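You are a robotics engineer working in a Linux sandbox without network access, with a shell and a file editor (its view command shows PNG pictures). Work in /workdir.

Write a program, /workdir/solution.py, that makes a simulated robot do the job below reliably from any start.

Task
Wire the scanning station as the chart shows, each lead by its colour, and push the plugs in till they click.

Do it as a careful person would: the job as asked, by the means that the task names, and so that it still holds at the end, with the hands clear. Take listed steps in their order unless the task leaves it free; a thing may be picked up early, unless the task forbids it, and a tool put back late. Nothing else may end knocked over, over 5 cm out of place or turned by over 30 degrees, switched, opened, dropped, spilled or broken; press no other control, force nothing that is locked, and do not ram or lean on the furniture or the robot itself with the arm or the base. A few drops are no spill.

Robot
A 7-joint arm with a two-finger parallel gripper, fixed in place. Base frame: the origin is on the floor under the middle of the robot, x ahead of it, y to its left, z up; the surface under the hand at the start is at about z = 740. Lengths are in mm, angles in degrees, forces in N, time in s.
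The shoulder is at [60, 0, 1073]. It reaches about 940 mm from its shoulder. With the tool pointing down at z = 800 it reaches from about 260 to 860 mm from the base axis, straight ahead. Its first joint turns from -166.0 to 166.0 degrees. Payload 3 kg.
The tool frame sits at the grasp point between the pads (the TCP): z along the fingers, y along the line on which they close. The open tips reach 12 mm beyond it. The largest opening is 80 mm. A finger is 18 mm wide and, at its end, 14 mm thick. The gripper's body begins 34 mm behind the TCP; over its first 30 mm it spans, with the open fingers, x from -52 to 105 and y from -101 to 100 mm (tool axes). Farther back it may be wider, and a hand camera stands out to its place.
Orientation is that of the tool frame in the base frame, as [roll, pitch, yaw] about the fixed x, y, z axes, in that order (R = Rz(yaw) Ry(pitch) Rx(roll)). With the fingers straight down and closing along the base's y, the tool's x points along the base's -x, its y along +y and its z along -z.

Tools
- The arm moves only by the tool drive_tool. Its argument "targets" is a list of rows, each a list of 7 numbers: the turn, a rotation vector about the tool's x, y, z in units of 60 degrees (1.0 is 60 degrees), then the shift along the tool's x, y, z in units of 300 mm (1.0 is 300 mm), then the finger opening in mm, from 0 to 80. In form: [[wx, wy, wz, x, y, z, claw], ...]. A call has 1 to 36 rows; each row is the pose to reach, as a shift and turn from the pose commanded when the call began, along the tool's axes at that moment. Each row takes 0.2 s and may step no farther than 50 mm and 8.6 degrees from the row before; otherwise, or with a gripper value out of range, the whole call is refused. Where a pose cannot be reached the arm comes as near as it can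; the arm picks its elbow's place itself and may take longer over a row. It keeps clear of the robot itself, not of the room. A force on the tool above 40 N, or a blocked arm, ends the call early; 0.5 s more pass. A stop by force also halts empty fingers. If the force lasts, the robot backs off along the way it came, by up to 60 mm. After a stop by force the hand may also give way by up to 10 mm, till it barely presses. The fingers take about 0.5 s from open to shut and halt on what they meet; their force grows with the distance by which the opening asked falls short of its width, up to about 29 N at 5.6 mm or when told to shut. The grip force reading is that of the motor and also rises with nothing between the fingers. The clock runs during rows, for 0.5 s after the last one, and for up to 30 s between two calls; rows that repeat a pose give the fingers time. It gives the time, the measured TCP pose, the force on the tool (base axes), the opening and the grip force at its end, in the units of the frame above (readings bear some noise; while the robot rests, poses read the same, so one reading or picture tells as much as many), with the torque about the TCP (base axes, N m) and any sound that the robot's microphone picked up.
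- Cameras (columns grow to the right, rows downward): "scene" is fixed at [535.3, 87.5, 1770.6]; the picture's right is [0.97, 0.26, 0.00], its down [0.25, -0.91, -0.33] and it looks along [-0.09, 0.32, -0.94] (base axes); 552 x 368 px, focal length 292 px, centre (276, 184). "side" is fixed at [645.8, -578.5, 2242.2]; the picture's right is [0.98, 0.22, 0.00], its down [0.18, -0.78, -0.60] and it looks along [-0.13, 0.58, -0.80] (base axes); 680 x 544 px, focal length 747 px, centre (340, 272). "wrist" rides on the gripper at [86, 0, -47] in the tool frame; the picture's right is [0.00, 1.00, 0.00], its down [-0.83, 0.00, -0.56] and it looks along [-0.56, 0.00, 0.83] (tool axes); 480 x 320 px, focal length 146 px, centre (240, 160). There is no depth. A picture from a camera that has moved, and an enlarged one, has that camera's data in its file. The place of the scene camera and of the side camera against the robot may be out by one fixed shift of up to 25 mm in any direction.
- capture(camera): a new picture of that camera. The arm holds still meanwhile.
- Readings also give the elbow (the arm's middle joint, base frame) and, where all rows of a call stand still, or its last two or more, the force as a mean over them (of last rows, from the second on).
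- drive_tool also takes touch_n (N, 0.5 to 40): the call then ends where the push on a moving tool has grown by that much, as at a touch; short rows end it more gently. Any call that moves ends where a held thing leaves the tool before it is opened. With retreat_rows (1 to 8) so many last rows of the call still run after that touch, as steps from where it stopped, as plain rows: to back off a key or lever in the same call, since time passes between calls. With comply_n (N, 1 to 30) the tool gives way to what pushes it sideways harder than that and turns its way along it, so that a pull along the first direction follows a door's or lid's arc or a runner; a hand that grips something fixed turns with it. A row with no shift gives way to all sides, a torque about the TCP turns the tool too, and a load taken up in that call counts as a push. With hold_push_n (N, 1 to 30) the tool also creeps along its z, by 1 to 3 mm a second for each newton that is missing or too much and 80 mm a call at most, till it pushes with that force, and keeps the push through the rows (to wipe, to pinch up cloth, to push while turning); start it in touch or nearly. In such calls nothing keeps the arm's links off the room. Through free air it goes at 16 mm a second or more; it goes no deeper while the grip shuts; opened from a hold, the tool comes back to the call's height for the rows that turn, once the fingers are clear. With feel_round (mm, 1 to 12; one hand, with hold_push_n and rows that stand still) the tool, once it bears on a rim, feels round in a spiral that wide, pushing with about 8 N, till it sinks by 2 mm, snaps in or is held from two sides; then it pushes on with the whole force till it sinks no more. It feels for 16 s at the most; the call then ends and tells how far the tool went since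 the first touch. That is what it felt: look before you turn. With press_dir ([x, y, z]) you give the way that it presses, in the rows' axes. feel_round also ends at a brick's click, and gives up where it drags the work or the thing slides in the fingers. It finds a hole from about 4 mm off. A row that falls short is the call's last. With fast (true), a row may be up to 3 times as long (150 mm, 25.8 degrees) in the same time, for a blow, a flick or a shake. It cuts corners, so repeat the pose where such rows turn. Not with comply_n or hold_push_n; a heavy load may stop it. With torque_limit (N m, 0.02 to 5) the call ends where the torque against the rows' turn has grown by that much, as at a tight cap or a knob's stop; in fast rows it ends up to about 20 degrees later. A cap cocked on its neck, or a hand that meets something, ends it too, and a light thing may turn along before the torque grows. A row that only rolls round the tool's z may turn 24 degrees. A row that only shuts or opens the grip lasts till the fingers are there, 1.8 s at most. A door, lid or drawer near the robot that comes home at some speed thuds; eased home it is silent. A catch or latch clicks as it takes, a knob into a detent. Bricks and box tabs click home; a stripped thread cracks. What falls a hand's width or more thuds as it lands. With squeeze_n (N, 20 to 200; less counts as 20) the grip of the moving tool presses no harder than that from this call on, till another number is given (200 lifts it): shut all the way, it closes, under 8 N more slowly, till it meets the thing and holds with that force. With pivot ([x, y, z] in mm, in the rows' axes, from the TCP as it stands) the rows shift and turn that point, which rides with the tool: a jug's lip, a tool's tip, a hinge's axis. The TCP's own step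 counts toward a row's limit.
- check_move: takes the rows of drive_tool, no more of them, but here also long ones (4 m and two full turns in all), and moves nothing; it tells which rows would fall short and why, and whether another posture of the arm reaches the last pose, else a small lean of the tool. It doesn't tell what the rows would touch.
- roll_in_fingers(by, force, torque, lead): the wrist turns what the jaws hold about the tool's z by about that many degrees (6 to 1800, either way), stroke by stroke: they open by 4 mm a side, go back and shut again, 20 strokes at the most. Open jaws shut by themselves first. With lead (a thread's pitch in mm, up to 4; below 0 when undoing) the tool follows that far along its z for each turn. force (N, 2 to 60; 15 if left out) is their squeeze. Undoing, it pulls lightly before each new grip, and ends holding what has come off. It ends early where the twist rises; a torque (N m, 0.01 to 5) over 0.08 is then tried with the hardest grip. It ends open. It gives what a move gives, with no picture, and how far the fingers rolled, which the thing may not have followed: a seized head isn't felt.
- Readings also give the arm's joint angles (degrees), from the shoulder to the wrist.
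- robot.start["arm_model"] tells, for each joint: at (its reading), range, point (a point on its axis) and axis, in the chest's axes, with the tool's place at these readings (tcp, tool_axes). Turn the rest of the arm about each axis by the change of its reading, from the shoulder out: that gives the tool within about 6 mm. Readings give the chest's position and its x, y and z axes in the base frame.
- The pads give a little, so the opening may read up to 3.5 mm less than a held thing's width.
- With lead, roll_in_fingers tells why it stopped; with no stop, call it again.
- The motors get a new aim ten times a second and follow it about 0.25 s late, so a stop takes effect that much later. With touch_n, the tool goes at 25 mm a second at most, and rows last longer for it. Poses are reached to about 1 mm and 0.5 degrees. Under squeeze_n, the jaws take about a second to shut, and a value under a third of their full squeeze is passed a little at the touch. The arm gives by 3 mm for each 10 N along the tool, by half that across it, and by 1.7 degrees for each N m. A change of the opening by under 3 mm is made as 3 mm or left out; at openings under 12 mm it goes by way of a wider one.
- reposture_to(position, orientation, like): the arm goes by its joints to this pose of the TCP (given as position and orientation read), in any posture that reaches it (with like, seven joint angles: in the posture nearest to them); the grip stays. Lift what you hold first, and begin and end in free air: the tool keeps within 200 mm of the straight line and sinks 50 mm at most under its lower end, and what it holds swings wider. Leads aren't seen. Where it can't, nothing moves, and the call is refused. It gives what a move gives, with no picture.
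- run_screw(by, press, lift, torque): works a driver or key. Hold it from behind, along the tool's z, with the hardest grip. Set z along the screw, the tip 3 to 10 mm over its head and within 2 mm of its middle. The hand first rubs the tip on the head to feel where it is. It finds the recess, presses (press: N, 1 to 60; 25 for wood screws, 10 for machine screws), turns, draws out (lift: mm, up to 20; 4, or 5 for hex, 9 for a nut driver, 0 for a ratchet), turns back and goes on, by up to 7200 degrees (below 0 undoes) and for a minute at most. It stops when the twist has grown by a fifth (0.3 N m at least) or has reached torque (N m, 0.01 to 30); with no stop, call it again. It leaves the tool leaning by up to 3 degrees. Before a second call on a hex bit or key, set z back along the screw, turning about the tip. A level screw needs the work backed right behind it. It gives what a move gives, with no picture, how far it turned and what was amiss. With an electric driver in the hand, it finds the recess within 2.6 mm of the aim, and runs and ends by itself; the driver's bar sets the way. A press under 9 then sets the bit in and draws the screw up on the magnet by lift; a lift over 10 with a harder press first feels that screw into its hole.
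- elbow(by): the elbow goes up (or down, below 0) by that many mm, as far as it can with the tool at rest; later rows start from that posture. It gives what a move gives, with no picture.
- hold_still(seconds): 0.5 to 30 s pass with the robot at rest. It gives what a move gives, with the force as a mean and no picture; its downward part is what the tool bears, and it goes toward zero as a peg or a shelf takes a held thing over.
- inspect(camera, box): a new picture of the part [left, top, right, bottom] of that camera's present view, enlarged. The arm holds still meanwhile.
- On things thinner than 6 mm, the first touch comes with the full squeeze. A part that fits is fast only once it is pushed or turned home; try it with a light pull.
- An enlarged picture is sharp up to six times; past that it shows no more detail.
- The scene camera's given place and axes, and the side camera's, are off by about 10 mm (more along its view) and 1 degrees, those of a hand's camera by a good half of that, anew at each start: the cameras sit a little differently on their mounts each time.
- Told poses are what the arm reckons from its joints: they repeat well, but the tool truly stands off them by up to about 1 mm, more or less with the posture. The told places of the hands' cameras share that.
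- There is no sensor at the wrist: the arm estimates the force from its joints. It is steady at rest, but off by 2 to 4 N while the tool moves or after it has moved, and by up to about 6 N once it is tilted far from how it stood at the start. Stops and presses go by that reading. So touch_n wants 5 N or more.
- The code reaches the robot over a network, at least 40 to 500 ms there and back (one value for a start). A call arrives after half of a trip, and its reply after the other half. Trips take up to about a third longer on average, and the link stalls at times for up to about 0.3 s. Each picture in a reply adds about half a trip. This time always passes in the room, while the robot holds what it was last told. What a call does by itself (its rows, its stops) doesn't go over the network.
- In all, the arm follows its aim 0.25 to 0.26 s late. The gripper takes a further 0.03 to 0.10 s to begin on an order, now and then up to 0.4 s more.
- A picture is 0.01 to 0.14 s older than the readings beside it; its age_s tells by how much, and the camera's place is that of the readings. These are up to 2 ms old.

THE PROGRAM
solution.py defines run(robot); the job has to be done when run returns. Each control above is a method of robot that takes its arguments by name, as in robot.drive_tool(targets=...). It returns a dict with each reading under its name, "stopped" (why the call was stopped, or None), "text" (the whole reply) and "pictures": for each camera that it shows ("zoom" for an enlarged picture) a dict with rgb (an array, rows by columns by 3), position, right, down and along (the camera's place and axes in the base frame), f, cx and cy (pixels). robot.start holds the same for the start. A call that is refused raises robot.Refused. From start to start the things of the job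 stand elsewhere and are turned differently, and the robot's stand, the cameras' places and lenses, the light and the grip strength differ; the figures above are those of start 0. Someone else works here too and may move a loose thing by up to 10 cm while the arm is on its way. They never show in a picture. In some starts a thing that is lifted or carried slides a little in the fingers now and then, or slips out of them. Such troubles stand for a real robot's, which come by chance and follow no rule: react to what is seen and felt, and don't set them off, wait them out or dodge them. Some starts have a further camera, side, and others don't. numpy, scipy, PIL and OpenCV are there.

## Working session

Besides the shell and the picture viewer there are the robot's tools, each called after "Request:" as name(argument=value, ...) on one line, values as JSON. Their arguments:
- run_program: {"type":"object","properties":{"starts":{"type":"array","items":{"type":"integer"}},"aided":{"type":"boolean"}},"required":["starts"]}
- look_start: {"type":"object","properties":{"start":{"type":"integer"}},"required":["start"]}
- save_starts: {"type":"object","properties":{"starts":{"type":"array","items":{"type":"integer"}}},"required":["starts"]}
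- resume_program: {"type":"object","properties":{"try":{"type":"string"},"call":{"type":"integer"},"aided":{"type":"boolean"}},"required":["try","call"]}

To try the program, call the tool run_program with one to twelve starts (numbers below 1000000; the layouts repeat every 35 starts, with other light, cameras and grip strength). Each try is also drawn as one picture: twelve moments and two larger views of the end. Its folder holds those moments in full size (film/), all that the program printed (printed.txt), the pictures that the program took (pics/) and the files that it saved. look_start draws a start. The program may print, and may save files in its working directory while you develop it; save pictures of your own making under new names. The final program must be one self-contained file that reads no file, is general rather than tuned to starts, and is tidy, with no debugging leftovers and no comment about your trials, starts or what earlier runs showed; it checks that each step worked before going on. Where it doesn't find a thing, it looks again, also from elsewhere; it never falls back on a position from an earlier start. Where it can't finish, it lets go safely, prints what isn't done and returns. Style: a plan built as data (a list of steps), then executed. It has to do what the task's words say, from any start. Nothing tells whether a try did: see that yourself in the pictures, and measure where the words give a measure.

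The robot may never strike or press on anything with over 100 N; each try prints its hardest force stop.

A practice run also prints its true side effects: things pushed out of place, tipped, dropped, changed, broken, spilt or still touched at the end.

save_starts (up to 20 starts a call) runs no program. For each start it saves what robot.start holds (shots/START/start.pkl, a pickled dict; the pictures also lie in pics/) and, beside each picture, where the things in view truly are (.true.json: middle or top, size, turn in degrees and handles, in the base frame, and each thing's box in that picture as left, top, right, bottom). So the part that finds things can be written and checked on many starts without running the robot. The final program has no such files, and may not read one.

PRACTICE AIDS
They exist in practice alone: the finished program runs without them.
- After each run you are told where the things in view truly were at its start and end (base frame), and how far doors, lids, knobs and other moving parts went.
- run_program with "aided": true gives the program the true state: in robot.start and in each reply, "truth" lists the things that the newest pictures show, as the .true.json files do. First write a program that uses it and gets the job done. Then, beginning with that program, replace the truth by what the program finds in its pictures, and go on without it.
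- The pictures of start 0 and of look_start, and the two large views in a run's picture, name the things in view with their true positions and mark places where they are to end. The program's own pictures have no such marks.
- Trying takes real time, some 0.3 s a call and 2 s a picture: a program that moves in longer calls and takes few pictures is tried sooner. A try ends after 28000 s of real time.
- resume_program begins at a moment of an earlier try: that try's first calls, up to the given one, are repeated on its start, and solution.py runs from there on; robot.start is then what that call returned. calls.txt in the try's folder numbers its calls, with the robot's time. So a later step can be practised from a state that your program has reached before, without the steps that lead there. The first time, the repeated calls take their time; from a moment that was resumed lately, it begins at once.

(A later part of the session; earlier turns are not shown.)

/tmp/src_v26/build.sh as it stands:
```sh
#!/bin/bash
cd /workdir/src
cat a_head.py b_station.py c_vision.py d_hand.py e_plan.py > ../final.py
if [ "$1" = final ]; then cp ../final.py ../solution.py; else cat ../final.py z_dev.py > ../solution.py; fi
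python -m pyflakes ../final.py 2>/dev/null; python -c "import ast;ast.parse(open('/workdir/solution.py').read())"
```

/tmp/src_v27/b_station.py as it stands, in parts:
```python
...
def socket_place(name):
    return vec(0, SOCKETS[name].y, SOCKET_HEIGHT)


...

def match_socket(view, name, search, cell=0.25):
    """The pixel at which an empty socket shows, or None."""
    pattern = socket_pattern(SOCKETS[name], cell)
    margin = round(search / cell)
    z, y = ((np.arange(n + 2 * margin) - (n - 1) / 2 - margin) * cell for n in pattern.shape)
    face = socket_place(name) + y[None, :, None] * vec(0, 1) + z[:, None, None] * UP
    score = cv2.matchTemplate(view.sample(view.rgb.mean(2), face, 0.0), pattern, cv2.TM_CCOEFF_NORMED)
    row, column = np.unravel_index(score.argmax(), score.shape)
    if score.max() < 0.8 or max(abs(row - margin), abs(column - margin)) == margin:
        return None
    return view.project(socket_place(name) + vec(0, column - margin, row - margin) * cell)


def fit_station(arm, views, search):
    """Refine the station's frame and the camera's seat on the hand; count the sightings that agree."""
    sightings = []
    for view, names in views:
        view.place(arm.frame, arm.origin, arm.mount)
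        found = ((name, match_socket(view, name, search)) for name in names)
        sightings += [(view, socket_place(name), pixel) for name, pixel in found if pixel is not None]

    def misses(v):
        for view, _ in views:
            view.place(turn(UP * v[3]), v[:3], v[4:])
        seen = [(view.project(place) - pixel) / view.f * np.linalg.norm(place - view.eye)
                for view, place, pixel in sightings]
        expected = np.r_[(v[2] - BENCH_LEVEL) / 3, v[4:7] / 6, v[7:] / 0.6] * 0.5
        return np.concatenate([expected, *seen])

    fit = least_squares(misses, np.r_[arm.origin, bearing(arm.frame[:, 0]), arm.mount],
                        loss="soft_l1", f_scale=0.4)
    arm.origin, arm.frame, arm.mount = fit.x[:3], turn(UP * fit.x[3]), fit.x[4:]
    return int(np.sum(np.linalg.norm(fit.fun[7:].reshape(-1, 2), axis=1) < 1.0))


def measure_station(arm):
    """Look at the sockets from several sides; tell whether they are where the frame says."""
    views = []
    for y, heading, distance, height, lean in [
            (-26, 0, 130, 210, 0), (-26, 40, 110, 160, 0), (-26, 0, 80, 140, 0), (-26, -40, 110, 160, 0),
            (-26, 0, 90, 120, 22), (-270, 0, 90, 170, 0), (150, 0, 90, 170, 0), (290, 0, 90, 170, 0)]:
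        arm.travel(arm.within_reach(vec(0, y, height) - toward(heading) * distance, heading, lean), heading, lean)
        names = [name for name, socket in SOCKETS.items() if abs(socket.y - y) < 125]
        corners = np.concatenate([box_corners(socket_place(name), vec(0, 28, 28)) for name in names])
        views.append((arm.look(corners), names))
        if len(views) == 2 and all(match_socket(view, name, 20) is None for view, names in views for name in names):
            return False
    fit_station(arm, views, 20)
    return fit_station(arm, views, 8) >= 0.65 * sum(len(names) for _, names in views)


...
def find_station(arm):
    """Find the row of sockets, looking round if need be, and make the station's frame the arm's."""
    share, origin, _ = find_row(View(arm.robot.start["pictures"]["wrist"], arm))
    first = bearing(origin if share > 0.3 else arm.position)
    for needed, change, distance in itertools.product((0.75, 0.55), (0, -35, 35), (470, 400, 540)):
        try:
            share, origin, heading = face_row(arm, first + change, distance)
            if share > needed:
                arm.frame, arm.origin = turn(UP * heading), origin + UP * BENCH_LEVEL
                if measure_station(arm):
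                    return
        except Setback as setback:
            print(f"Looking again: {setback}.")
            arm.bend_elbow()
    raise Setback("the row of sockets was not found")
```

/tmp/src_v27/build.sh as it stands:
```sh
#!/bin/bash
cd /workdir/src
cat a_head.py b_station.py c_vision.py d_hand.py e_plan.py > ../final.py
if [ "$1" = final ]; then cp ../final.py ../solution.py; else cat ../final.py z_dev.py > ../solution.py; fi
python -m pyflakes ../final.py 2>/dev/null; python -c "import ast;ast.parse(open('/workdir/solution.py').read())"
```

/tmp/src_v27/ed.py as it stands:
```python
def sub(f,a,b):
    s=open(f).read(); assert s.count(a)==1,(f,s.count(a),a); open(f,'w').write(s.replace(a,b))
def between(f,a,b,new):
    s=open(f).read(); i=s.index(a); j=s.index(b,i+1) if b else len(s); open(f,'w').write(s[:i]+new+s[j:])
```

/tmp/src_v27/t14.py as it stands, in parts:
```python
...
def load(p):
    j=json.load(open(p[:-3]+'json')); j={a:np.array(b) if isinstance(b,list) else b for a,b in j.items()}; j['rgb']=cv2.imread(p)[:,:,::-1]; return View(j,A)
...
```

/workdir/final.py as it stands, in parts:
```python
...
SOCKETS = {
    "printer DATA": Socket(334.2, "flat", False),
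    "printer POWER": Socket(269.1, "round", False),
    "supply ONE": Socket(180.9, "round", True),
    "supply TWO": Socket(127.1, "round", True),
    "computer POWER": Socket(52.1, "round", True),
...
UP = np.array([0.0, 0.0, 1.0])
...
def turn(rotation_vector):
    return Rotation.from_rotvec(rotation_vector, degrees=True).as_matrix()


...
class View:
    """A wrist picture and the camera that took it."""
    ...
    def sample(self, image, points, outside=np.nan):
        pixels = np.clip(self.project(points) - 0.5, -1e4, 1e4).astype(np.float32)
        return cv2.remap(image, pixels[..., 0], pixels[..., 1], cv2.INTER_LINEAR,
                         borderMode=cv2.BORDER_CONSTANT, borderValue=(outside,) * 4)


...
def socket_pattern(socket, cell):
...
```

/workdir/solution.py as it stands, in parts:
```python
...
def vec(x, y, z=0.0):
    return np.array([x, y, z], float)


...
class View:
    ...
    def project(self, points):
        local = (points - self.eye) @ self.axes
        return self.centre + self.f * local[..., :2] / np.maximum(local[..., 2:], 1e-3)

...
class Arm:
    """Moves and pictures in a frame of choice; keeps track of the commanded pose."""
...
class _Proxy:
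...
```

Request:
run_program(starts=[240,14,39,188,77,166], aided=true)

```text
start 240: the program ran to its end; ended at 31 s after 25 calls; force stops 0; side effects: none; picture: runs/040_start240/film.png
truly, at the start (base frame, mm): red lead middle [178.0, 550.0, 744.0]; red plug middle [267.0, 632.0, 747.0], turned -65.0 degrees; red plug middle [297.0, 566.0, 746.0], turned -65.0 degrees; black lead middle [552.0, 228.0, 744.0]; black plug middle [643.0, 308.0, 746.0], turned -67.0 degrees; black plug middle [672.0, 242.0, 746.0], turned -67.0 degrees; green lead middle [307.0, 460.0, 743.0]; green plug middle [392.0, 546.0, 746.0], turned -62.0 degrees; green plug middle [426.0, 482.0, 746.0], turned -62.0 degrees; yellow lead middle [430.0, 288.0, 743.0]; yellow plug middle [467.0, 409.0, 747.0], turned -33.0 degrees; yellow plug middle [532.0, 358.0, 747.0], turned -38.0 degrees; blue lead middle [142.0, 624.0, 744.0]; blue plug middle [161.0, 745.0, 747.0], turned -26.0 degrees; blue plug middle [225.0, 713.0, 747.0], turned -25.0 degrees
truly, at the end (base frame, mm): red lead middle [178.0, 550.0, 744.0]; red plug middle [267.0, 632.0, 747.0], turned -65.0 degrees; red plug middle [297.0, 566.0, 746.0], turned -65.0 degrees; black lead middle [552.0, 228.0, 744.0]; black plug middle [643.0, 308.0, 746.0], turned -67.0 degrees; black plug middle [672.0, 242.0, 746.0], turned -67.0 degrees; green lead middle [307.0, 460.0, 743.0]; green plug middle [392.0, 546.0, 746.0], turned -62.0 degrees; green plug middle [426.0, 482.0, 746.0], turned -62.0 degrees; yellow lead middle [430.0, 288.0, 743.0]; yellow plug middle [467.0, 409.0, 747.0], turned -33.0 degrees; yellow plug middle [532.0, 358.0, 747.0], turned -38.0 degrees; blue lead middle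 [142.0, 624.0, 744.0]; blue plug middle [161.0, 745.0, 747.0], turned -26.0 degrees; blue plug middle [225.0, 713.0, 747.0], turned -25.0 degrees

start 14: the program ran to its end; ended at 34 s after 19 calls; force stops 0; side effects: none; picture: runs/040_start14/film.png
truly, at the start (base frame, mm): red lead middle [405.0, 378.0, 743.0]; red plug middle [386.0, 498.0, 746.0], turned -9.0 degrees; red plug middle [458.0, 487.0, 746.0], turned -9.0 degrees; black lead middle [749.0, 34.0, 743.0]; black plug middle [724.0, 152.0, 746.0], turned -6.0 degrees; black plug middle [796.0, 145.0, 746.0], turned -6.0 degrees; green lead middle [542.0, 320.0, 743.0]; green plug middle [589.0, 432.0, 746.0], turned -40.0 degrees; green plug middle [644.0, 385.0, 746.0], turned -40.0 degrees; yellow lead middle [652.0, 156.0, 743.0]; yellow plug middle [660.0, 292.0, 747.0], turned -18.0 degrees; yellow plug middle [729.0, 269.0, 747.0], turned -18.0 degrees; blue lead middle [188.0, 624.0, 743.0]; blue plug middle [270.0, 715.0, 747.0], turned -59.0 degrees; blue plug middle [307.0, 654.0, 747.0], turned -59.0 degrees
truly, at the end (base frame, mm): red lead middle [405.0, 378.0, 743.0]; red plug middle [386.0, 498.0, 746.0], turned -9.0 degrees; red plug middle [458.0, 487.0, 746.0], turned -9.0 degrees; black lead middle [749.0, 34.0, 743.0]; black plug middle [724.0, 152.0, 746.0], turned -6.0 degrees; black plug middle [796.0, 145.0, 746.0], turned -6.0 degrees; green lead middle [542.0, 320.0, 743.0]; green plug middle [589.0, 432.0, 746.0], turned -40.0 degrees; green plug middle [644.0, 385.0, 746.0], turned -40.0 degrees; yellow lead middle [652.0, 156.0, 743.0]; yellow plug middle [660.0, 292.0, 747.0], turned -18.0 degrees; yellow plug middle [729.0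, 269.0, 747.0], turned -18.0 degrees; blue lead middle [188.0, 624.0, 743.0]; blue plug middle [270.0, 715.0, 747.0], turned -59.0 degrees; blue plug middle [307.0, 654.0, 747.0], turned -59.0 degrees

start 39: the program ran to its end; ended at 26 s after 19 calls; force stops 0; side effects: none; picture: runs/040_start39/film.png
truly, at the start (base frame, mm): red lead middle [319.0, 475.0, 743.0]; red plug middle [387.0, 575.0, 746.0], turned -52.0 degrees; red plug middle [432.0, 518.0, 746.0], turned -52.0 degrees; black lead middle [606.0, 138.0, 743.0]; black plug middle [673.0, 239.0, 746.0], turned -51.0 degrees; black plug middle [718.0, 183.0, 746.0], turned -51.0 degrees; green lead middle [405.0, 304.0, 744.0]; green plug middle [432.0, 422.0, 746.0], turned -29.0 degrees; green plug middle [494.0, 387.0, 746.0], turned -29.0 degrees; yellow lead middle [450.0, 231.0, 743.0]; yellow plug middle [516.0, 334.0, 748.0], turned -50.0 degrees; yellow plug middle [563.0, 280.0, 747.0], turned -49.0 degrees; blue lead middle [167.0, 609.0, 743.0]; blue plug middle [190.0, 729.0, 747.0], turned -28.0 degrees; blue plug middle [254.0, 695.0, 747.0], turned -28.0 degrees
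truly, at the end (base frame, mm): red lead middle [319.0, 475.0, 743.0]; red plug middle [387.0, 575.0, 746.0], turned -52.0 degrees; red plug middle [432.0, 518.0, 746.0], turned -52.0 degrees; black lead middle [606.0, 138.0, 743.0]; black plug middle [673.0, 239.0, 746.0], turned -51.0 degrees; black plug middle [718.0, 183.0, 746.0], turned -51.0 degrees; green lead middle [405.0, 304.0, 744.0]; green plug middle [432.0, 422.0, 746.0], turned -29.0 degrees; green plug middle [494.0, 387.0, 746.0], turned -29.0 degrees; yellow lead middle [450.0, 231.0, 743.0]; yellow plug middle [516.0, 334.0, 748.0], turned -50.0 degrees; yellow plug middle [563.0, 280.0, 747.0], turned -49.0 degrees; blue lead middle [167.0, 609.0, 743.0]; blue plug middle [190.0, 729.0, 747.0], turned -28.0 degrees; blue plug middle [254.0, 695.0, 747.0], turned -28.0 degrees

start 188: the program ran to its end; ended at 24 s after 19 calls; force stops 0; side effects: none; picture: runs/040_start188/film.png
truly, at the start (base frame, mm): red lead middle [261.0, 472.0, 743.0]; red plug middle [329.0, 573.0, 746.0], turned -51.0 degrees; red plug middle [372.0, 515.0, 746.0], turned -53.0 degrees; black lead middle [658.0, 92.0, 743.0]; black plug middle [724.0, 193.0, 746.0], turned -50.0 degrees; black plug middle [770.0, 138.0, 746.0], turned -50.0 degrees; green lead middle [398.0, 310.0, 743.0]; green plug middle [430.0, 427.0, 746.0], turned -33.0 degrees; green plug middle [490.0, 389.0, 746.0], turned -33.0 degrees; yellow lead middle [591.0, 200.0, 743.0]; yellow plug middle [636.0, 315.0, 747.0], turned -38.0 degrees; yellow plug middle [693.0, 271.0, 747.0], turned -39.0 degrees; blue lead middle [163.0, 543.0, 743.0]; blue plug middle [218.0, 649.0, 747.0], turned -42.0 degrees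; blue plug middle [272.0, 602.0, 747.0], turned -47.0 degrees
truly, at the end (base frame, mm): red lead middle [261.0, 472.0, 743.0]; red plug middle [329.0, 573.0, 746.0], turned -51.0 degrees; red plug middle [372.0, 515.0, 746.0], turned -53.0 degrees; black lead middle [658.0, 92.0, 743.0]; black plug middle [724.0, 193.0, 746.0], turned -50.0 degrees; black plug middle [770.0, 138.0, 746.0], turned -50.0 degrees; green lead middle [398.0, 310.0, 743.0]; green plug middle [430.0, 427.0, 746.0], turned -33.0 degrees; green plug middle [490.0, 389.0, 746.0], turned -33.0 degrees; yellow lead middle [591.0, 200.0, 743.0]; yellow plug middle [636.0, 315.0, 747.0], turned -38.0 degrees; yellow plug middle [693.0, 271.0, 747.0], turned -39.0 degrees; blue lead middle [163.0, 543.0, 743.0]; blue plug middle [218.0, 649.0, 747.0], turned -42.0 degrees; blue plug middle [272.0, 602.0, 747.0], turned -47.0 degrees

start 77: the program ran to its end; ended at 25 s after 19 calls; force stops 0; side effects: none; picture: runs/040_start77/film.png
truly, at the start (base frame, mm): red lead middle [252.0, 495.0, 743.0]; red plug middle [265.0, 602.0, 746.0], turned -35.0 degrees; red plug middle [345.0, 589.0, 746.0], turned -28.0 degrees; black lead middle [554.0, 205.0, 743.0]; black plug middle [619.0, 306.0, 746.0], turned -50.0 degrees; black plug middle [665.0, 250.0, 746.0], turned -50.0 degrees; green lead middle [271.0, 442.0, 745.0]; green plug middle [369.0, 514.0, 747.0], turned -71.0 degrees; green plug middle [393.0, 445.0, 746.0], turned -71.0 degrees; yellow lead middle [446.0, 347.0, 743.0]; yellow plug middle [496.0, 460.0, 747.0], turned -41.0 degrees; yellow plug middle [550.0, 412.0, 747.0], turned -41.0 degrees; blue lead middle [34.0, 721.0, 743.0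]; blue plug middle [137.0, 787.0, 747.0], turned -74.0 degrees; blue plug middle [156.0, 718.0, 747.0], turned -74.0 degrees
truly, at the end (base frame, mm): red lead middle [252.0, 495.0, 743.0]; red plug middle [265.0, 602.0, 746.0], turned -35.0 degrees; red plug middle [345.0, 589.0, 746.0], turned -28.0 degrees; black lead middle [554.0, 205.0, 743.0]; black plug middle [619.0, 306.0, 746.0], turned -50.0 degrees; black plug middle [665.0, 250.0, 746.0], turned -50.0 degrees; green lead middle [271.0, 442.0, 745.0]; green plug middle [369.0, 514.0, 747.0], turned -71.0 degrees; green plug middle [393.0, 445.0, 746.0], turned -71.0 degrees; yellow lead middle [446.0, 347.0, 743.0]; yellow plug middle [496.0, 460.0, 747.0], turned -41.0 degrees; yellow plug middle [550.0, 412.0, 747.0], turned -41.0 degrees; blue lead middle [34.0, 721.0, 743.0]; blue plug middle [137.0, 787.0, 747.0], turned -74.0 degrees; blue plug middle [156.0, 718.0, 747.0], turned -74.0 degrees

start 166: the program ran to its end; ended at 43 s after 25 calls; force stops 0; side effects: none; picture: runs/040_start166/film.png
truly, at the start (base frame, mm): red lead middle [190.0, 430.0, 742.0]; red plug middle [251.0, 533.0, 746.0], turned -48.0 degrees; red plug middle [299.0, 479.0, 746.0], turned -48.0 degrees; black lead middle [581.0, 72.0, 742.0]; black plug middle [608.0, 189.0, 746.0], turned -30.0 degrees; black plug middle [671.0, 153.0, 746.0], turned -30.0 degrees; green lead middle [364.0, 365.0, 744.0]; green plug middle [449.0, 456.0, 746.0], turned -58.0 degrees; green plug middle [483.0, 392.0, 746.0], turned -62.0 degrees; yellow lead middle [446.0, 228.0, 743.0]; yellow plug middle [519.0, 328.0, 747.0], turned -57.0 degrees; yellow plug middle [560.0, 268.0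, 747.0], turned -56.0 degrees; blue lead middle [92.0, 715.0, 743.0]; blue plug middle [193.0, 784.0, 747.0], turned -73.0 degrees; blue plug middle [214.0, 715.0, 747.0], turned -73.0 degrees
truly, at the end (base frame, mm): red lead middle [190.0, 430.0, 742.0]; red plug middle [251.0, 533.0, 746.0], turned -48.0 degrees; red plug middle [299.0, 479.0, 746.0], turned -48.0 degrees; black lead middle [581.0, 72.0, 742.0]; black plug middle [608.0, 189.0, 746.0], turned -30.0 degrees; black plug middle [671.0, 153.0, 746.0], turned -30.0 degrees; green lead middle [364.0, 365.0, 744.0]; green plug middle [449.0, 456.0, 746.0], turned -58.0 degrees; green plug middle [483.0, 392.0, 746.0], turned -62.0 degrees; yellow lead middle [446.0, 228.0, 743.0]; yellow plug middle [519.0, 328.0, 747.0], turned -57.0 degrees; yellow plug middle [560.0, 268.0, 747.0], turned -56.0 degrees; blue lead middle [92.0, 715.0, 743.0]; blue plug middle [193.0, 784.0, 747.0], turned -73.0 degrees; blue plug middle [214.0, 715.0, 747.0], turned -73.0 degrees
```

```bash
cd /workdir; for d in runs/040_*; do echo $d; cut -c1-90 $d/dev.log; done
```

```text
runs/040_start14
[0|0] row 0.57 [616.0, 483.0, 0.0] 44.02887476044907
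[3|7] row 1.0 [613.0, 481.0, 0.0] 43.972951013166714
[19|33] station 29 [617.9, 475.8, 739.2] 44.98 [-4.4, 2.57, 4.98, 0.08, 0.12, 0.06]
[19|33] station 29 [618.1, 475.9, 739.1] 44.98 [-4.42, 2.48, 4.96, 0.05, 0.13, 0.05]
runs/040_start166
[0|0] row 0.79 [506.0, 518.0, 0.0] 47.04123184342437
[3|6] row 0.7 [503.0, 508.0, 0.0] 43.50444876271867
[6|11] row 0.69 [500.0, 506.0, 0.0] 44.48112277543923
[9|17] row 0.82 [505.0, 508.0, 0.0] 44.54232553294289
[25|42] station 27 [512.7, 513.2, 739.8] 44.99 [0.27, 3.16, -11.57, -0.06, -0.53, 0.67]
[25|42] station 29 [512.8, 513.3, 740.2] 45.0 [0.31, 3.43, -11.86, -0.07, -0.53, 0.67]
runs/040_start188
[0|0] row 0.32 [590.0, 445.0, 0.0] 44.9958759246085
[3|5] row 0.86 [588.0, 450.0, 0.0] 46.21224111334292
[19|24] station 27 [583.5, 444.1, 740.0] 45.07 [-0.51, -4.76, 4.82, -0.11, 0.05, 0.47]
[19|24] station 27 [583.6, 444.3, 740.5] 45.03 [-0.48, -4.29, 4.81, -0.12, 0.05, 0.5]
runs/040_start240
[0|0] row 0.55 [492.0, 551.0, 0.0] 45.987630445029595
[3|5] row 0.73 [496.0, 569.0, 0.0] 46.21620325567191
[6|9] row 0.68 [498.0, 570.0, 0.0] 46.248704922523075
[9|14] row 0.77 [491.0, 564.0, 0.0] 44.17562276346755
[25|31] station 9 [482.9, 551.9, 741.4] 45.02 [0.05, -3.56, 9.13, 0.94, 0.3, 0.26]
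[25|31] station 29 [477.1, 550.1, 741.0] 45.03 [2.24, -9.79, 5.92, 0.61, 0.37, 0.26]
runs/040_start39
[0|0] row 0.35 [513.0, 513.0, 0.0] 44.053589820596294
[3|5] row 0.99 [513.0, 515.0, 0.0] 44.09037641539814
[19|26] station 29 [512.7, 514.5, 741.6] 44.95 [0.68, 0.14, 5.68, -0.24, 0.17, -0.21]
[19|26] station 29 [512.8, 514.5, 741.8] 44.95 [0.73, 0.39, 5.3, -0.21, 0.15, -0.23]
runs/040_start77
[0|0] row 0.55 [477.0, 559.0, 0.0] 44.95876222137638
[3|6] row 0.99 [471.0, 558.0, 0.0] 45.52171507595425
[19|25] station 29 [476.5, 546.8, 739.8] 45.11 [-6.51, -5.3, 1.54, -0.27, -0.37, 0.24]
[19|25] station 29 [476.6, 546.9, 740.2] 45.11 [-6.72, -4.83, 1.28, -0.23, -0.33, 0.25]
```

```bash
cd /workdir/src; python - <<'E'
from ed import *
sub('b_station.py','''    margin = round(search / cell)
    z, y = ((np.arange(n + 2 * margin) - (n - 1) / 2 - margin) * cell for n in pattern.shape)
''','''    margins = np.round(np.array([1.6, 1.0]) * search / cell)
    z, y = ((np.arange(n + 2 * margin) - (n - 1) / 2 - margin) * cell for n, margin in zip(pattern.shape, margins))
''')
sub('b_station.py','''    row, column = np.unravel_index(score.argmax(), score.shape)
    if score.max() < 0.8 or max(abs(row - margin), abs(column - margin)) == margin:
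        return None
    return view.project(socket_place(name) + vec(0, column - margin, row - margin) * cell)
''','''    offsets = np.unravel_index(score.argmax(), score.shape) - margins
    if score.max() < 0.8 or np.any(abs(offsets) == margins):
        return None
    return view.project(socket_place(name) + vec(0, *offsets[::-1]) * cell)
''')
sub('b_station.py','''        if len(views) == 2 and all(match_socket(view, name, 20) is None for view, names in views for name in names):
            return False
    fit_station(arm, views, 20)
''','''        if len(views) <= 2 and fit_station(arm, views, 22) < 2:
            return False
    fit_station(arm, views, 16)
''')
E
./build.sh; cat >> ../solution.py <<'E'

def run(robot):
    arm=Arm(_Proxy(robot)); find_station(arm)
E
```

```text
(no output)
```

Request:
run_program(starts=[240,166,188], aided=true)

```text
start 240: the program ran to its end; ended at 116 s after 74 calls; force stops 0; side effects: none; picture: runs/041_start240/film.png
truly, at the start (base frame, mm): red lead middle [178.0, 550.0, 744.0]; red plug middle [267.0, 632.0, 747.0], turned -65.0 degrees; red plug middle [297.0, 566.0, 746.0], turned -65.0 degrees; black lead middle [552.0, 228.0, 744.0]; black plug middle [643.0, 308.0, 746.0], turned -67.0 degrees; black plug middle [672.0, 242.0, 746.0], turned -67.0 degrees; green lead middle [307.0, 460.0, 743.0]; green plug middle [392.0, 546.0, 746.0], turned -62.0 degrees; green plug middle [426.0, 482.0, 746.0], turned -62.0 degrees; yellow lead middle [430.0, 288.0, 743.0]; yellow plug middle [467.0, 409.0, 747.0], turned -33.0 degrees; yellow plug middle [532.0, 358.0, 747.0], turned -38.0 degrees; blue lead middle [142.0, 624.0, 744.0]; blue plug middle [161.0, 745.0, 747.0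], turned -26.0 degrees; blue plug middle [225.0, 713.0, 747.0], turned -25.0 degrees
truly, at the end (base frame, mm): red lead middle [178.0, 550.0, 744.0]; red plug middle [267.0, 632.0, 747.0], turned -65.0 degrees; red plug middle [297.0, 566.0, 746.0], turned -65.0 degrees; black lead middle [552.0, 228.0, 744.0]; black plug middle [643.0, 308.0, 746.0], turned -67.0 degrees; black plug middle [672.0, 242.0, 746.0], turned -67.0 degrees; green lead middle [307.0, 460.0, 743.0]; green plug middle [392.0, 546.0, 746.0], turned -62.0 degrees; green plug middle [426.0, 482.0, 746.0], turned -62.0 degrees; yellow lead middle [430.0, 288.0, 743.0]; yellow plug middle [467.0, 409.0, 747.0], turned -33.0 degrees; yellow plug middle [532.0, 358.0, 747.0], turned -38.0 degrees; blue lead middle [142.0, 624.0, 744.0]; blue plug middle [161.0, 745.0, 747.0], turned -26.0 degrees; blue plug middle [225.0, 713.0, 747.0], turned -25.0 degrees

start 166: the program ran to its end; ended at 44 s after 25 calls; force stops 0; side effects: none; picture: runs/041_start166/film.png
truly, at the start (base frame, mm): red lead middle [190.0, 430.0, 742.0]; red plug middle [251.0, 533.0, 746.0], turned -48.0 degrees; red plug middle [299.0, 479.0, 746.0], turned -48.0 degrees; black lead middle [581.0, 72.0, 742.0]; black plug middle [608.0, 189.0, 746.0], turned -30.0 degrees; black plug middle [671.0, 153.0, 746.0], turned -30.0 degrees; green lead middle [364.0, 365.0, 744.0]; green plug middle [449.0, 456.0, 746.0], turned -58.0 degrees; green plug middle [483.0, 392.0, 746.0], turned -62.0 degrees; yellow lead middle [446.0, 228.0, 743.0]; yellow plug middle [519.0, 328.0, 747.0], turned -57.0 degrees; yellow plug middle [560.0, 268.0, 747.0], turned -56.0 degrees; blue lead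 middle [92.0, 715.0, 743.0]; blue plug middle [193.0, 784.0, 747.0], turned -73.0 degrees; blue plug middle [214.0, 715.0, 747.0], turned -73.0 degrees
truly, at the end (base frame, mm): red lead middle [190.0, 430.0, 742.0]; red plug middle [251.0, 533.0, 746.0], turned -48.0 degrees; red plug middle [299.0, 479.0, 746.0], turned -48.0 degrees; black lead middle [581.0, 72.0, 742.0]; black plug middle [608.0, 189.0, 746.0], turned -30.0 degrees; black plug middle [671.0, 153.0, 746.0], turned -30.0 degrees; green lead middle [364.0, 365.0, 744.0]; green plug middle [449.0, 456.0, 746.0], turned -58.0 degrees; green plug middle [483.0, 392.0, 746.0], turned -62.0 degrees; yellow lead middle [446.0, 228.0, 743.0]; yellow plug middle [519.0, 328.0, 747.0], turned -57.0 degrees; yellow plug middle [560.0, 268.0, 747.0], turned -56.0 degrees; blue lead middle [92.0, 715.0, 743.0]; blue plug middle [193.0, 784.0, 747.0], turned -73.0 degrees; blue plug middle [214.0, 715.0, 747.0], turned -73.0 degrees

start 188: the program ran to its end; ended at 25 s after 19 calls; force stops 0; side effects: none; picture: runs/041_start188/film.png
truly, at the start (base frame, mm): red lead middle [261.0, 472.0, 743.0]; red plug middle [329.0, 573.0, 746.0], turned -51.0 degrees; red plug middle [372.0, 515.0, 746.0], turned -53.0 degrees; black lead middle [658.0, 92.0, 743.0]; black plug middle [724.0, 193.0, 746.0], turned -50.0 degrees; black plug middle [770.0, 138.0, 746.0], turned -50.0 degrees; green lead middle [398.0, 310.0, 743.0]; green plug middle [430.0, 427.0, 746.0], turned -33.0 degrees; green plug middle [490.0, 389.0, 746.0], turned -33.0 degrees; yellow lead middle [591.0, 200.0, 743.0]; yellow plug middle [636.0, 315.0, 747.0], turned -38.0 degrees; yellow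 plug middle [693.0, 271.0, 747.0], turned -39.0 degrees; blue lead middle [163.0, 543.0, 743.0]; blue plug middle [218.0, 649.0, 747.0], turned -42.0 degrees; blue plug middle [272.0, 602.0, 747.0], turned -47.0 degrees
truly, at the end (base frame, mm): red lead middle [261.0, 472.0, 743.0]; red plug middle [329.0, 573.0, 746.0], turned -51.0 degrees; red plug middle [372.0, 515.0, 746.0], turned -53.0 degrees; black lead middle [658.0, 92.0, 743.0]; black plug middle [724.0, 193.0, 746.0], turned -50.0 degrees; black plug middle [770.0, 138.0, 746.0], turned -50.0 degrees; green lead middle [398.0, 310.0, 743.0]; green plug middle [430.0, 427.0, 746.0], turned -33.0 degrees; green plug middle [490.0, 389.0, 746.0], turned -33.0 degrees; yellow lead middle [591.0, 200.0, 743.0]; yellow plug middle [636.0, 315.0, 747.0], turned -38.0 degrees; yellow plug middle [693.0, 271.0, 747.0], turned -39.0 degrees; blue lead middle [163.0, 543.0, 743.0]; blue plug middle [218.0, 649.0, 747.0], turned -42.0 degrees; blue plug middle [272.0, 602.0, 747.0], turned -47.0 degrees
```

```bash
cd /workdir; for d in runs/041_*; do echo $d; cut -c1-90 $d/dev.log; done
```

```text
runs/041_start166
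[0|0] row 0.79 [506.0, 518.0, 0.0] 47.04123184342437
[3|6] row 0.71 [503.0, 509.0, 0.0] 45.78482460299189
[6|11] row 0.7 [501.0, 506.0, 0.0] 44.77891087641008
[9|17] row 0.83 [507.0, 510.0, 0.0] 45.79353577548713
[11|22] station 4 [511.6, 516.8, 738.5] 45.73 [-0.01, 3.59, -9.05, -0.22, -0.01, -0.01]
[13|25] station 8 [512.6, 513.7, 738.5] 45.77 [-2.1, 3.19, -9.84, -0.07, -0.16, -0.02]
[25|43] station 29 [513.0, 513.3, 740.5] 44.94 [0.16, 2.98, -12.1, -0.21, -0.51, 0.73]
[25|43] station 29 [512.9, 513.3, 740.8] 44.93 [0.31, 3.32, -12.3, -0.17, -0.53, 0.74]
runs/041_start188
[0|0] row 0.32 [590.0, 445.0, 0.0] 44.9958759246085
[3|5] row 0.87 [591.0, 449.0, 0.0] 45.06788097826359
[5|9] station 4 [582.6, 445.1, 740.9] 45.66 [0.01, -2.07, 3.46, 0.13, 0.08, 0.06]
[7|11] station 8 [581.8, 444.7, 741.0] 45.6 [0.29, -3.0, 3.6, 0.05, 0.09, 0.05]
[19|24] station 27 [583.4, 443.9, 739.3] 44.94 [1.2, -5.81, 5.96, -0.3, -0.32, 0.65]
[19|24] station 25 [583.5, 443.9, 739.3] 44.93 [1.27, -5.88, 6.16, -0.34, -0.33, 0.64]
runs/041_start240
[0|0] row 0.55 [492.0, 551.0, 0.0] 45.987630445029595
[3|5] row 0.69 [496.0, 569.0, 0.0] 46.13472387127376
[6|9] row 0.72 [498.0, 571.0, 0.0] 45.063005313733804
[9|14] row 0.78 [494.0, 565.0, 0.0] 45.033936756609926
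[11|18] station 0 [493.9, 565.3, 740.0] 45.03 [0.0, 0.0, 0.0, 0.0, 0.0, 0.0]
[14|21] row 0.65 [493.0, 561.0, 0.0] 42.16400972062068
[16|26] row 0.76 [495.0, 568.0, 0.0] 44.51979758862397
[18|30] station 0 [494.6, 567.5, 740.0] 44.52 [0.0, 0.0, 0.0, 0.0, 0.0, 0.0]
[21|34] row 0.76 [492.0, 566.0, 0.0] 46.602094320863294
[23|38] row 0.68 [499.0, 570.0, 0.0] 46.643933979463824
[26|44] row 0.55 [490.0, 557.0, 0.0] 46.51884411746694
[28|49] row 0.72 [492.0, 566.0, 0.0] 46.348316196005015
[31|54] row 0.6 [507.0, 575.0, 0.0] 45.55021623187467
[33|59] row 0.72 [496.0, 568.0, 0.0] 45.27082095589068
[36|64] row 0.61 [508.0, 580.0, 0.0] 46.833030842514916
[38|69] row 0.68 [499.0, 573.0, 0.0] 45.857912453519795
[41|74] row 0.6 [503.0, 567.0, 0.0] 45.21258544419837
[43|79] row 0.76 [493.0, 566.0, 0.0] 44.83115533934397
[45|82] station 0 [493.1, 565.6, 740.0] 44.83 [0.0, 0.0, 0.0, 0.0, 0.0, 0.0]
[48|86] row 0.72 [497.0, 569.0, 0.0] 46.345236074842184
[50|90] station 0 [496.7, 568.7, 740.0] 46.35 [0.0, 0.0, 0.0, 0.0, 0.0, 0.0]
[53|93] row 0.67 [500.0, 571.0, 0.0] 46.42501552370462
[55|96] station 0 [500.3, 570.9, 740.0] 46.43 [0.0, 0.0, 0.0, 0.0, 0.0, 0.0]
[58|99] row 0.74 [491.0, 564.0, 0.0] 43.569426362931246
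[60|102] station 4 [486.2, 553.8, 741.6] 45.22 [-0.03, -3.81, 11.13, 0.21, 0.12, 0.08]
[62|104] station 8 [476.7, 549.4, 741.6] 45.16 [2.36, -10.93, 4.95, 0.45, 0.32, 0.09]
[74|116] station 29 [477.0, 550.0, 740.2] 44.99 [2.3, -10.99, 6.69, 0.48, 0.38, 0.31]
[74|116] station 29 [477.0, 550.0, 740.3] 44.98 [2.12, -10.86, 6.72, 0.5, 0.42, 0.29]
```

```bash
cd /workdir/src; cat > t16.py <<'E'
import sys,glob,json,numpy as np,cv2
sys.path.insert(0,'/workdir'); from final import *
d='/workdir/runs/041_start240'
class A: origin=np.array([493.9,565.3,740.]); frame=turn(UP*45.03); mount=np.zeros(6)
p=sorted(glob.glob(d+'/pics/*zoom.png'))[0]
j=json.load(open(p[:-3]+'json')); j={a:np.array(b) if isinstance(b,list) else b for a,b in j.items()}; j['rgb']=cv2.imread(p)[:,:,::-1]; v=View(j,A)
print(v.eye)
for name in ('computer POWER','computer PRINT','computer READ','computer WEIGH'):
    cell=.25; pat=socket_pattern(SOCKETS[name],cell); M=np.array([240,100])
    z,y=((np.arange(n+2*m)-(n-1)/2-m)*cell for n,m in zip(pat.shape,M))
    face=socket_place(name)+y[None,:,None]*vec(0,1)+z[:,None,None]*UP
    s=cv2.matchTemplate(v.sample(v.rgb.mean(2),face,0.),pat,cv2.TM_CCOEFF_NORMED)
    print(name,round(float(s.max()),2),(np.unravel_index(s.argmax(),s.shape)-M)*cell)
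E
python t16.py
```

```text
[-214.26709827  -26.19218587  257.9       ]
computer POWER 0.79 [-3.25  3.25]
computer PRINT 0.79 [-3. -1.]
computer READ 0.77 [-2.5  -5.25]
computer WEIGH 0.78 [-2.  -9.5]
```

```bash
cd /workdir/src; python - <<'E'
from ed import *
sub('b_station.py','def match_socket(view, name, search, cell=0.25):','def match_socket(view, name, search, likeness, cell=0.25):')
sub('b_station.py','if score.max() < 0.8 or','if score.max() < likeness or')
sub('b_station.py','def fit_station(arm, views, search):','def fit_station(arm, views, search, likeness):')
sub('b_station.py','match_socket(view, name, search))','match_socket(view, name, search, likeness))')
sub('b_station.py','fit_station(arm, views, 22) < 2:','fit_station(arm, views, 22, 0.6) < 3:')
sub('b_station.py','fit_station(arm, views, 16)','fit_station(arm, views, 16, 0.7)')
sub('b_station.py','fit_station(arm, views, 8) >=','fit_station(arm, views, 8, 0.8) >=')
sub('b_station.py','itertools.product((0.75, 0.55), (0, -35, 35)','itertools.product((0.68, 0.5), (0, -35, 35)')
E
./build.sh; rm -rf /tmp/src_v28; cp -r /workdir/src /tmp/src_v28
```

```text
(no output)
```

Request:
run_program(starts=[240,166,188,229,231,222], aided=true)

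```text
start 240: the program ran to its end; ended at 848 s after 482 calls; force stops 0; side effects: none; picture: runs/042_start240/film.png
truly, at the start (base frame, mm): red lead middle [178.0, 550.0, 744.0]; red plug middle [267.0, 632.0, 747.0], turned -65.0 degrees; red plug middle [297.0, 566.0, 746.0], turned -65.0 degrees; black lead middle [552.0, 228.0, 744.0]; black plug middle [643.0, 308.0, 746.0], turned -67.0 degrees; black plug middle [672.0, 242.0, 746.0], turned -67.0 degrees; green lead middle [307.0, 460.0, 743.0]; green plug middle [392.0, 546.0, 746.0], turned -62.0 degrees; green plug middle [426.0, 482.0, 746.0], turned -62.0 degrees; yellow lead middle [430.0, 288.0, 743.0]; yellow plug middle [467.0, 409.0, 747.0], turned -33.0 degrees; yellow plug middle [532.0, 358.0, 747.0], turned -38.0 degrees; blue lead middle [142.0, 624.0, 744.0]; blue plug middle [161.0, 745.0, 747.0], turned -26.0 degrees; blue plug middle [225.0, 713.0, 747.0], turned -25.0 degrees
truly, at the end (base frame, mm): red lead middle [226.0, 617.0, 760.0]; red plug middle [275.0, 727.0, 782.0], turned -45.0 degrees; red plug middle [337.0, 665.0, 782.0], turned -44.0 degrees; black lead middle [315.0, 527.0, 762.0]; black plug middle [375.0, 627.0, 782.0], turned -45.0 degrees; black plug middle [428.0, 574.0, 783.0], turned -45.0 degrees; green lead middle [273.0, 586.0, 763.0]; green plug middle [229.0, 773.0, 782.0], turned -44.0 degrees; green plug middle [465.0, 537.0, 782.0], turned -45.0 degrees; yellow lead middle [531.0, 325.0, 756.0]; yellow plug middle [503.0, 502.0, 782.0], turned -44.0 degrees; yellow plug middle [706.0, 299.0, 782.0], turned -47.0 degrees; blue lead middle [506.0, 337.0, 760.0]; blue plug middle [540.0, 465.0, 782.0], turned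 -45.0 degrees; blue plug middle [619.0, 386.0, 782.0], turned -45.0 degrees
All ten plugs are home.

start 166: the program ran to its end; ended at 945 s after 425 calls; force stops 0; side effects: none; picture: runs/042_start166/film.png
truly, at the start (base frame, mm): red lead middle [190.0, 430.0, 742.0]; red plug middle [251.0, 533.0, 746.0], turned -48.0 degrees; red plug middle [299.0, 479.0, 746.0], turned -48.0 degrees; black lead middle [581.0, 72.0, 742.0]; black plug middle [608.0, 189.0, 746.0], turned -30.0 degrees; black plug middle [671.0, 153.0, 746.0], turned -30.0 degrees; green lead middle [364.0, 365.0, 744.0]; green plug middle [449.0, 456.0, 746.0], turned -58.0 degrees; green plug middle [483.0, 392.0, 746.0], turned -62.0 degrees; yellow lead middle [446.0, 228.0, 743.0]; yellow plug middle [519.0, 328.0, 747.0], turned -57.0 degrees; yellow plug middle [560.0, 268.0, 747.0], turned -56.0 degrees; blue lead middle [92.0, 715.0, 743.0]; blue plug middle [193.0, 784.0, 747.0], turned -73.0 degrees; blue plug middle [214.0, 715.0, 747.0], turned -73.0 degrees
truly, at the end (base frame, mm): red lead middle [266.0, 577.0, 759.0]; red plug middle [310.0, 692.0, 782.0], turned -45.0 degrees; red plug middle [372.0, 630.0, 782.0], turned -45.0 degrees; black lead middle [350.0, 492.0, 761.0]; black plug middle [410.0, 591.0, 782.0], turned -45.0 degrees; black plug middle [464.0, 539.0, 782.0], turned -45.0 degrees; green lead middle [309.0, 551.0, 762.0]; green plug middle [264.0, 738.0, 782.0], turned -45.0 degrees; green plug middle [500.0, 502.0, 782.0], turned -45.0 degrees; yellow lead middle [567.0, 290.0, 757.0]; yellow plug middle [539.0, 466.0, 782.0], turned -45.0 degrees; yellow plug middle [741.0, 263.0, 782.0], turned -46.0 degrees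; blue lead middle [542.0, 302.0, 760.0]; blue plug middle [575.0, 429.0, 782.0], turned -45.0 degrees; blue plug middle [654.0, 350.0, 782.0], turned -45.0 degrees
All ten plugs are home.

start 188: the program ran to its end; ended at 787 s after 426 calls; force stops 0; side effects: none; picture: runs/042_start188/film.png
truly, at the start (base frame, mm): red lead middle [261.0, 472.0, 743.0]; red plug middle [329.0, 573.0, 746.0], turned -51.0 degrees; red plug middle [372.0, 515.0, 746.0], turned -53.0 degrees; black lead middle [658.0, 92.0, 743.0]; black plug middle [724.0, 193.0, 746.0], turned -50.0 degrees; black plug middle [770.0, 138.0, 746.0], turned -50.0 degrees; green lead middle [398.0, 310.0, 743.0]; green plug middle [430.0, 427.0, 746.0], turned -33.0 degrees; green plug middle [490.0, 389.0, 746.0], turned -33.0 degrees; yellow lead middle [591.0, 200.0, 743.0]; yellow plug middle [636.0, 315.0, 747.0], turned -38.0 degrees; yellow plug middle [693.0, 271.0, 747.0], turned -39.0 degrees; blue lead middle [163.0, 543.0, 743.0]; blue plug middle [218.0, 649.0, 747.0], turned -42.0 degrees; blue plug middle [272.0, 602.0, 747.0], turned -47.0 degrees
truly, at the end (base frame, mm): red lead middle [333.0, 510.0, 759.0]; red plug middle [381.0, 621.0, 782.0], turned -45.0 degrees; red plug middle [443.0, 559.0, 782.0], turned -45.0 degrees; black lead middle [421.0, 422.0, 761.0]; black plug middle [481.0, 521.0, 782.0], turned -45.0 degrees; black plug middle [534.0, 468.0, 783.0], turned -45.0 degrees; green lead middle [379.0, 481.0, 762.0]; green plug middle [335.0, 667.0, 782.0], turned -44.0 degrees; green plug middle [571.0, 431.0, 782.0], turned -46.0 degrees; yellow lead middle [637.0, 219.0, 757.0]; yellow plug middle [609.0, 395.0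, 783.0], turned -44.0 degrees; yellow plug middle [812.0, 193.0, 782.0], turned -46.0 degrees; blue lead middle [612.0, 231.0, 760.0]; blue plug middle [646.0, 359.0, 782.0], turned -45.0 degrees; blue plug middle [725.0, 280.0, 782.0], turned -45.0 degrees
All ten plugs are home.

start 229: the program ran to its end; ended at 1058 s after 504 calls; force stops 0; side effects: none; picture: runs/042_start229/film.png
truly, at the start (base frame, mm): red lead middle [414.0, 373.0, 743.0]; red plug middle [473.0, 478.0, 746.0], turned -47.0 degrees; red plug middle [522.0, 426.0, 746.0], turned -47.0 degrees; black lead middle [676.0, 56.0, 744.0]; black plug middle [745.0, 157.0, 746.0], turned -49.0 degrees; black plug middle [786.0, 99.0, 746.0], turned -54.0 degrees; green lead middle [527.0, 215.0, 744.0]; green plug middle [559.0, 329.0, 746.0], turned -29.0 degrees; green plug middle [621.0, 294.0, 746.0], turned -32.0 degrees; yellow lead middle [583.0, 128.0, 743.0]; yellow plug middle [644.0, 238.0, 748.0], turned -47.0 degrees; yellow plug middle [691.0, 182.0, 747.0], turned -45.0 degrees; blue lead middle [211.0, 544.0, 743.0]; blue plug middle [279.0, 645.0, 747.0], turned -51.0 degrees; blue plug middle [324.0, 590.0, 747.0], turned -51.0 degrees
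truly, at the end (base frame, mm): red lead middle [369.0, 474.0, 759.0]; red plug middle [416.0, 586.0, 782.0], turned -45.0 degrees; red plug middle [478.0, 524.0, 782.0], turned -45.0 degrees; black lead middle [457.0, 386.0, 761.0]; black plug middle [517.0, 486.0, 782.0], turned -45.0 degrees; black plug middle [570.0, 433.0, 782.0], turned -45.0 degrees; green lead middle [415.0, 445.0, 763.0]; green plug middle [370.0, 631.0, 782.0], turned -44.0 degrees; green plug middle [606.0, 396.0, 782.0], turned -47.0 degrees; yellow lead middle [674.0, 182.0, 756.0]; yellow plug middle [644.0, 360.0, 782.0], turned -45.0 degrees; yellow plug middle [847.0, 157.0, 782.0], turned -45.0 degrees; blue lead middle [648.0, 196.0, 760.0]; blue plug middle [681.0, 323.0, 782.0], turned -45.0 degrees; blue plug middle [760.0, 244.0, 782.0], turned -45.0 degrees
All ten plugs are home.

start 231: the program ran to its end; ended at 1065 s after 558 calls; force stops 0; side effects: none; picture: runs/042_start231/film.png
truly, at the start (base frame, mm): red lead middle [266.0, 442.0, 744.0]; red plug middle [292.0, 561.0, 746.0], turned -30.0 degrees; red plug middle [355.0, 524.0, 747.0], turned -27.0 degrees; black lead middle [534.0, 182.0, 744.0]; black plug middle [628.0, 260.0, 747.0], turned -67.0 degrees; black plug middle [654.0, 189.0, 746.0], turned -69.0 degrees; green lead middle [302.0, 432.0, 743.0]; green plug middle [409.0, 490.0, 746.0], turned -78.0 degrees; green plug middle [423.0, 419.0, 746.0], turned -78.0 degrees; yellow lead middle [491.0, 247.0, 744.0]; yellow plug middle [506.0, 369.0, 747.0], turned -23.0 degrees; yellow plug middle [572.0, 341.0, 747.0], turned -22.0 degrees; blue lead middle [132.0, 492.0, 742.0]; blue plug middle [131.0, 614.0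, 747.0], turned -17.0 degrees; blue plug middle [200.0, 593.0, 747.0], turned -17.0 degrees
truly, at the end (base frame, mm): red lead middle [263.0, 580.0, 760.0]; red plug middle [310.0, 692.0, 782.0], turned -45.0 degrees; red plug middle [372.0, 630.0, 782.0], turned -45.0 degrees; black lead middle [350.0, 493.0, 762.0]; black plug middle [411.0, 592.0, 782.0], turned -45.0 degrees; black plug middle [463.0, 538.0, 783.0], turned -45.0 degrees; green lead middle [309.0, 552.0, 763.0]; green plug middle [264.0, 738.0, 782.0], turned -45.0 degrees; green plug middle [500.0, 502.0, 782.0], turned -47.0 degrees; yellow lead middle [567.0, 289.0, 756.0]; yellow plug middle [538.0, 466.0, 782.0], turned -45.0 degrees; yellow plug middle [741.0, 263.0, 782.0], turned -45.0 degrees; blue lead middle [541.0, 302.0, 760.0]; blue plug middle [575.0, 429.0, 783.0], turned -45.0 degrees; blue plug middle [654.0, 350.0, 782.0], turned -45.0 degrees
All ten plugs are home.

start 222: the program ran to its end; ended at 1197 s after 653 calls; force stops 0; side effects: none; picture: runs/042_start222/film.png
truly, at the start (base frame, mm): red lead middle [365.0, 398.0, 744.0]; red plug middle [403.0, 512.0, 746.0], turned -36.0 degrees; red plug middle [462.0, 470.0, 746.0], turned -36.0 degrees; black lead middle [619.0, 167.0, 745.0]; black plug middle [682.0, 276.0, 746.0], turned -56.0 degrees; black plug middle [722.0, 217.0, 746.0], turned -56.0 degrees; green lead middle [399.0, 296.0, 743.0]; green plug middle [469.0, 396.0, 747.0], turned -53.0 degrees; green plug middle [513.0, 338.0, 746.0], turned -53.0 degrees; yellow lead middle [496.0, 155.0, 742.0]; yellow plug middle [544.0, 269.0, 747.0], turned -40.0 degrees; yellow plug middle [599.0, 223.0, 747.0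], turned -40.0 degrees; blue lead middle [124.0, 486.0, 741.0]; blue plug middle [209.0, 573.0, 747.0], turned -62.0 degrees; blue plug middle [244.0, 510.0, 747.0], turned -62.0 degrees
truly, at the end (base frame, mm): red lead middle [337.0, 507.0, 760.0]; red plug middle [381.0, 621.0, 782.0], turned -45.0 degrees; red plug middle [443.0, 559.0, 782.0], turned -45.0 degrees; black lead middle [433.0, 409.0, 762.0]; black plug middle [481.0, 521.0, 782.0], turned -45.0 degrees; black plug middle [534.0, 468.0, 782.0], turned -45.0 degrees; green lead middle [379.0, 480.0, 764.0]; green plug middle [335.0, 667.0, 782.0], turned -44.0 degrees; green plug middle [571.0, 431.0, 783.0], turned -46.0 degrees; yellow lead middle [638.0, 218.0, 756.0]; yellow plug middle [609.0, 396.0, 782.0], turned -45.0 degrees; yellow plug middle [812.0, 193.0, 782.0], turned -45.0 degrees; blue lead middle [612.0, 232.0, 760.0]; blue plug middle [646.0, 359.0, 782.0], turned -45.0 degrees; blue plug middle [725.0, 280.0, 782.0], turned -45.0 degrees
Trying again: something kept the fingers from the green plug.
All ten plugs are home.
```

```bash
cd /workdir; for d in runs/042_*; do echo $d $(grep "\] row\|\] station" $d/dev.log | awk '{printf "%s=%s ",$2,$3}'); done; for d in runs/042_*; do ./lg.sh $(basename $d); done | grep -v "pair \|move \|\] == \|grip None\| end \|\] row\|\] station" | cut -c1-150 | head -30; grep -h "grip skew" runs/042_*/dev.log | sed 's/.*z=//' | sort | uniq -c | tr '\n' ' '
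```

```text
runs/042_start166 row=0.79 row=0.7 station=4 station=8 station=29 station=29
runs/042_start188 row=0.32 row=0.87 station=4 station=8 station=29 station=29
runs/042_start222 row=0.86 row=1.0 station=4 station=8 station=29 station=29
runs/042_start229 row=1.0 row=0.98 station=4 station=8 station=29 station=29
runs/042_start231 row=0.98 row=1.0 station=4 station=8 station=29 station=29
runs/042_start240 row=0.55 row=0.69 station=4 station=8 station=28 station=29
#### 042_start166
#### 042_start188
   [133|215] seen q=0.74 red [-86.0, 270.9, 8.5] hd=-7 pitch=-0.3 roll=-0.3 side=0  TRUE [-87.9, 271.5, 5.0] hd=-6 tilt=90
   [199|333]   feel:  None [3.1, -0.3, -1.1]
   [356|646] seen q=0.71 black [-137.3, -424.4, 1.5] hd=-8 pitch=0.1 roll=-1.5 side=0  TRUE [-141.0, -425.1, 5.0] hd=-8 tilt=90
   [413|778] seated supply TWO True q=0.63 [1.1, -0.7, -1.5]  TRUE [-17.2, 127.3, 41.0] hd=-0 tilt=90
#### 042_start222
   [77|132] UNHOOK black yellow
   [206|364] UNHOOK red green
   [216|377] SETBACK something kept the fingers from the green plug gap 30.9
   [226|394] UNHOOK red green
#### 042_start229
   [183|347] UNHOOK green yellow
   [478|1015]   feel: it sank and bears again, or is held from t None [3.7, -0.5, 1.9]
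#### 042_start231
   [77|137] UNHOOK black yellow
   [145|261]   stop: stopped in row 5: the force on the tool changed by as much as was asked; the commanded pos [-0.1, 2.5, 2.8] 15.2 [-85.4, 18.9, 24
   [268|481] seen q=0.94 yellow [-85.3, 21.3, 9.5] hd=15 pitch=-10.2 roll=0.3 side=0  TRUE [-84.9, 21.7, 10.2] hd=15 tilt=80
#### 042_start240
   [27|36] UNHOOK blue red
   [106|165] UNHOOK black yellow
   [164|257] seen q=0.63 black [-53.8, -293.8, 8.0] hd=10 pitch=-2.8 roll=0.3 side=0  TRUE [-55.4, -293.7, 7.7] hd=10 tilt=86
   [198|316] review q [0.52, 0.52] held [-1.9, 0.0, 8.7] -0.3 at [-59.8, 268.8, 51.5]  TRUE [-61.1, 269.0, 50.7] hd=0 tilt=90
   [252|423] review q [0.51, 0.48] held [0.4, 0.0, 10.7] 13.6 at [-60.4, 334.3, 75.6]  TRUE [-62.1, 334.0, 75.7] hd=-1 tilt=91
   [279|464] review q [0.44, 0.38] held [0.8, -0.0, 10.6] 14.1 at [-61.4, 1.0, 74.5]  TRUE [-59.9, 1.0, 74.7] hd=0 tilt=93
   [467|839] seated supply TWO True q=0.63 [-0.1, -0.3, -0.3]  TRUE [-16.6, 126.9, 41.7] hd=0 tilt=89
   [471|841] seated computer POWER True q=0.65 [-0.0, 0.0, 0.1]  TRUE [-16.6, 51.9, 42.7] hd=0 tilt=88
     86 14.5       1 15.0       6 15.4       1 15.5       6 16.3       3 16.8 
```

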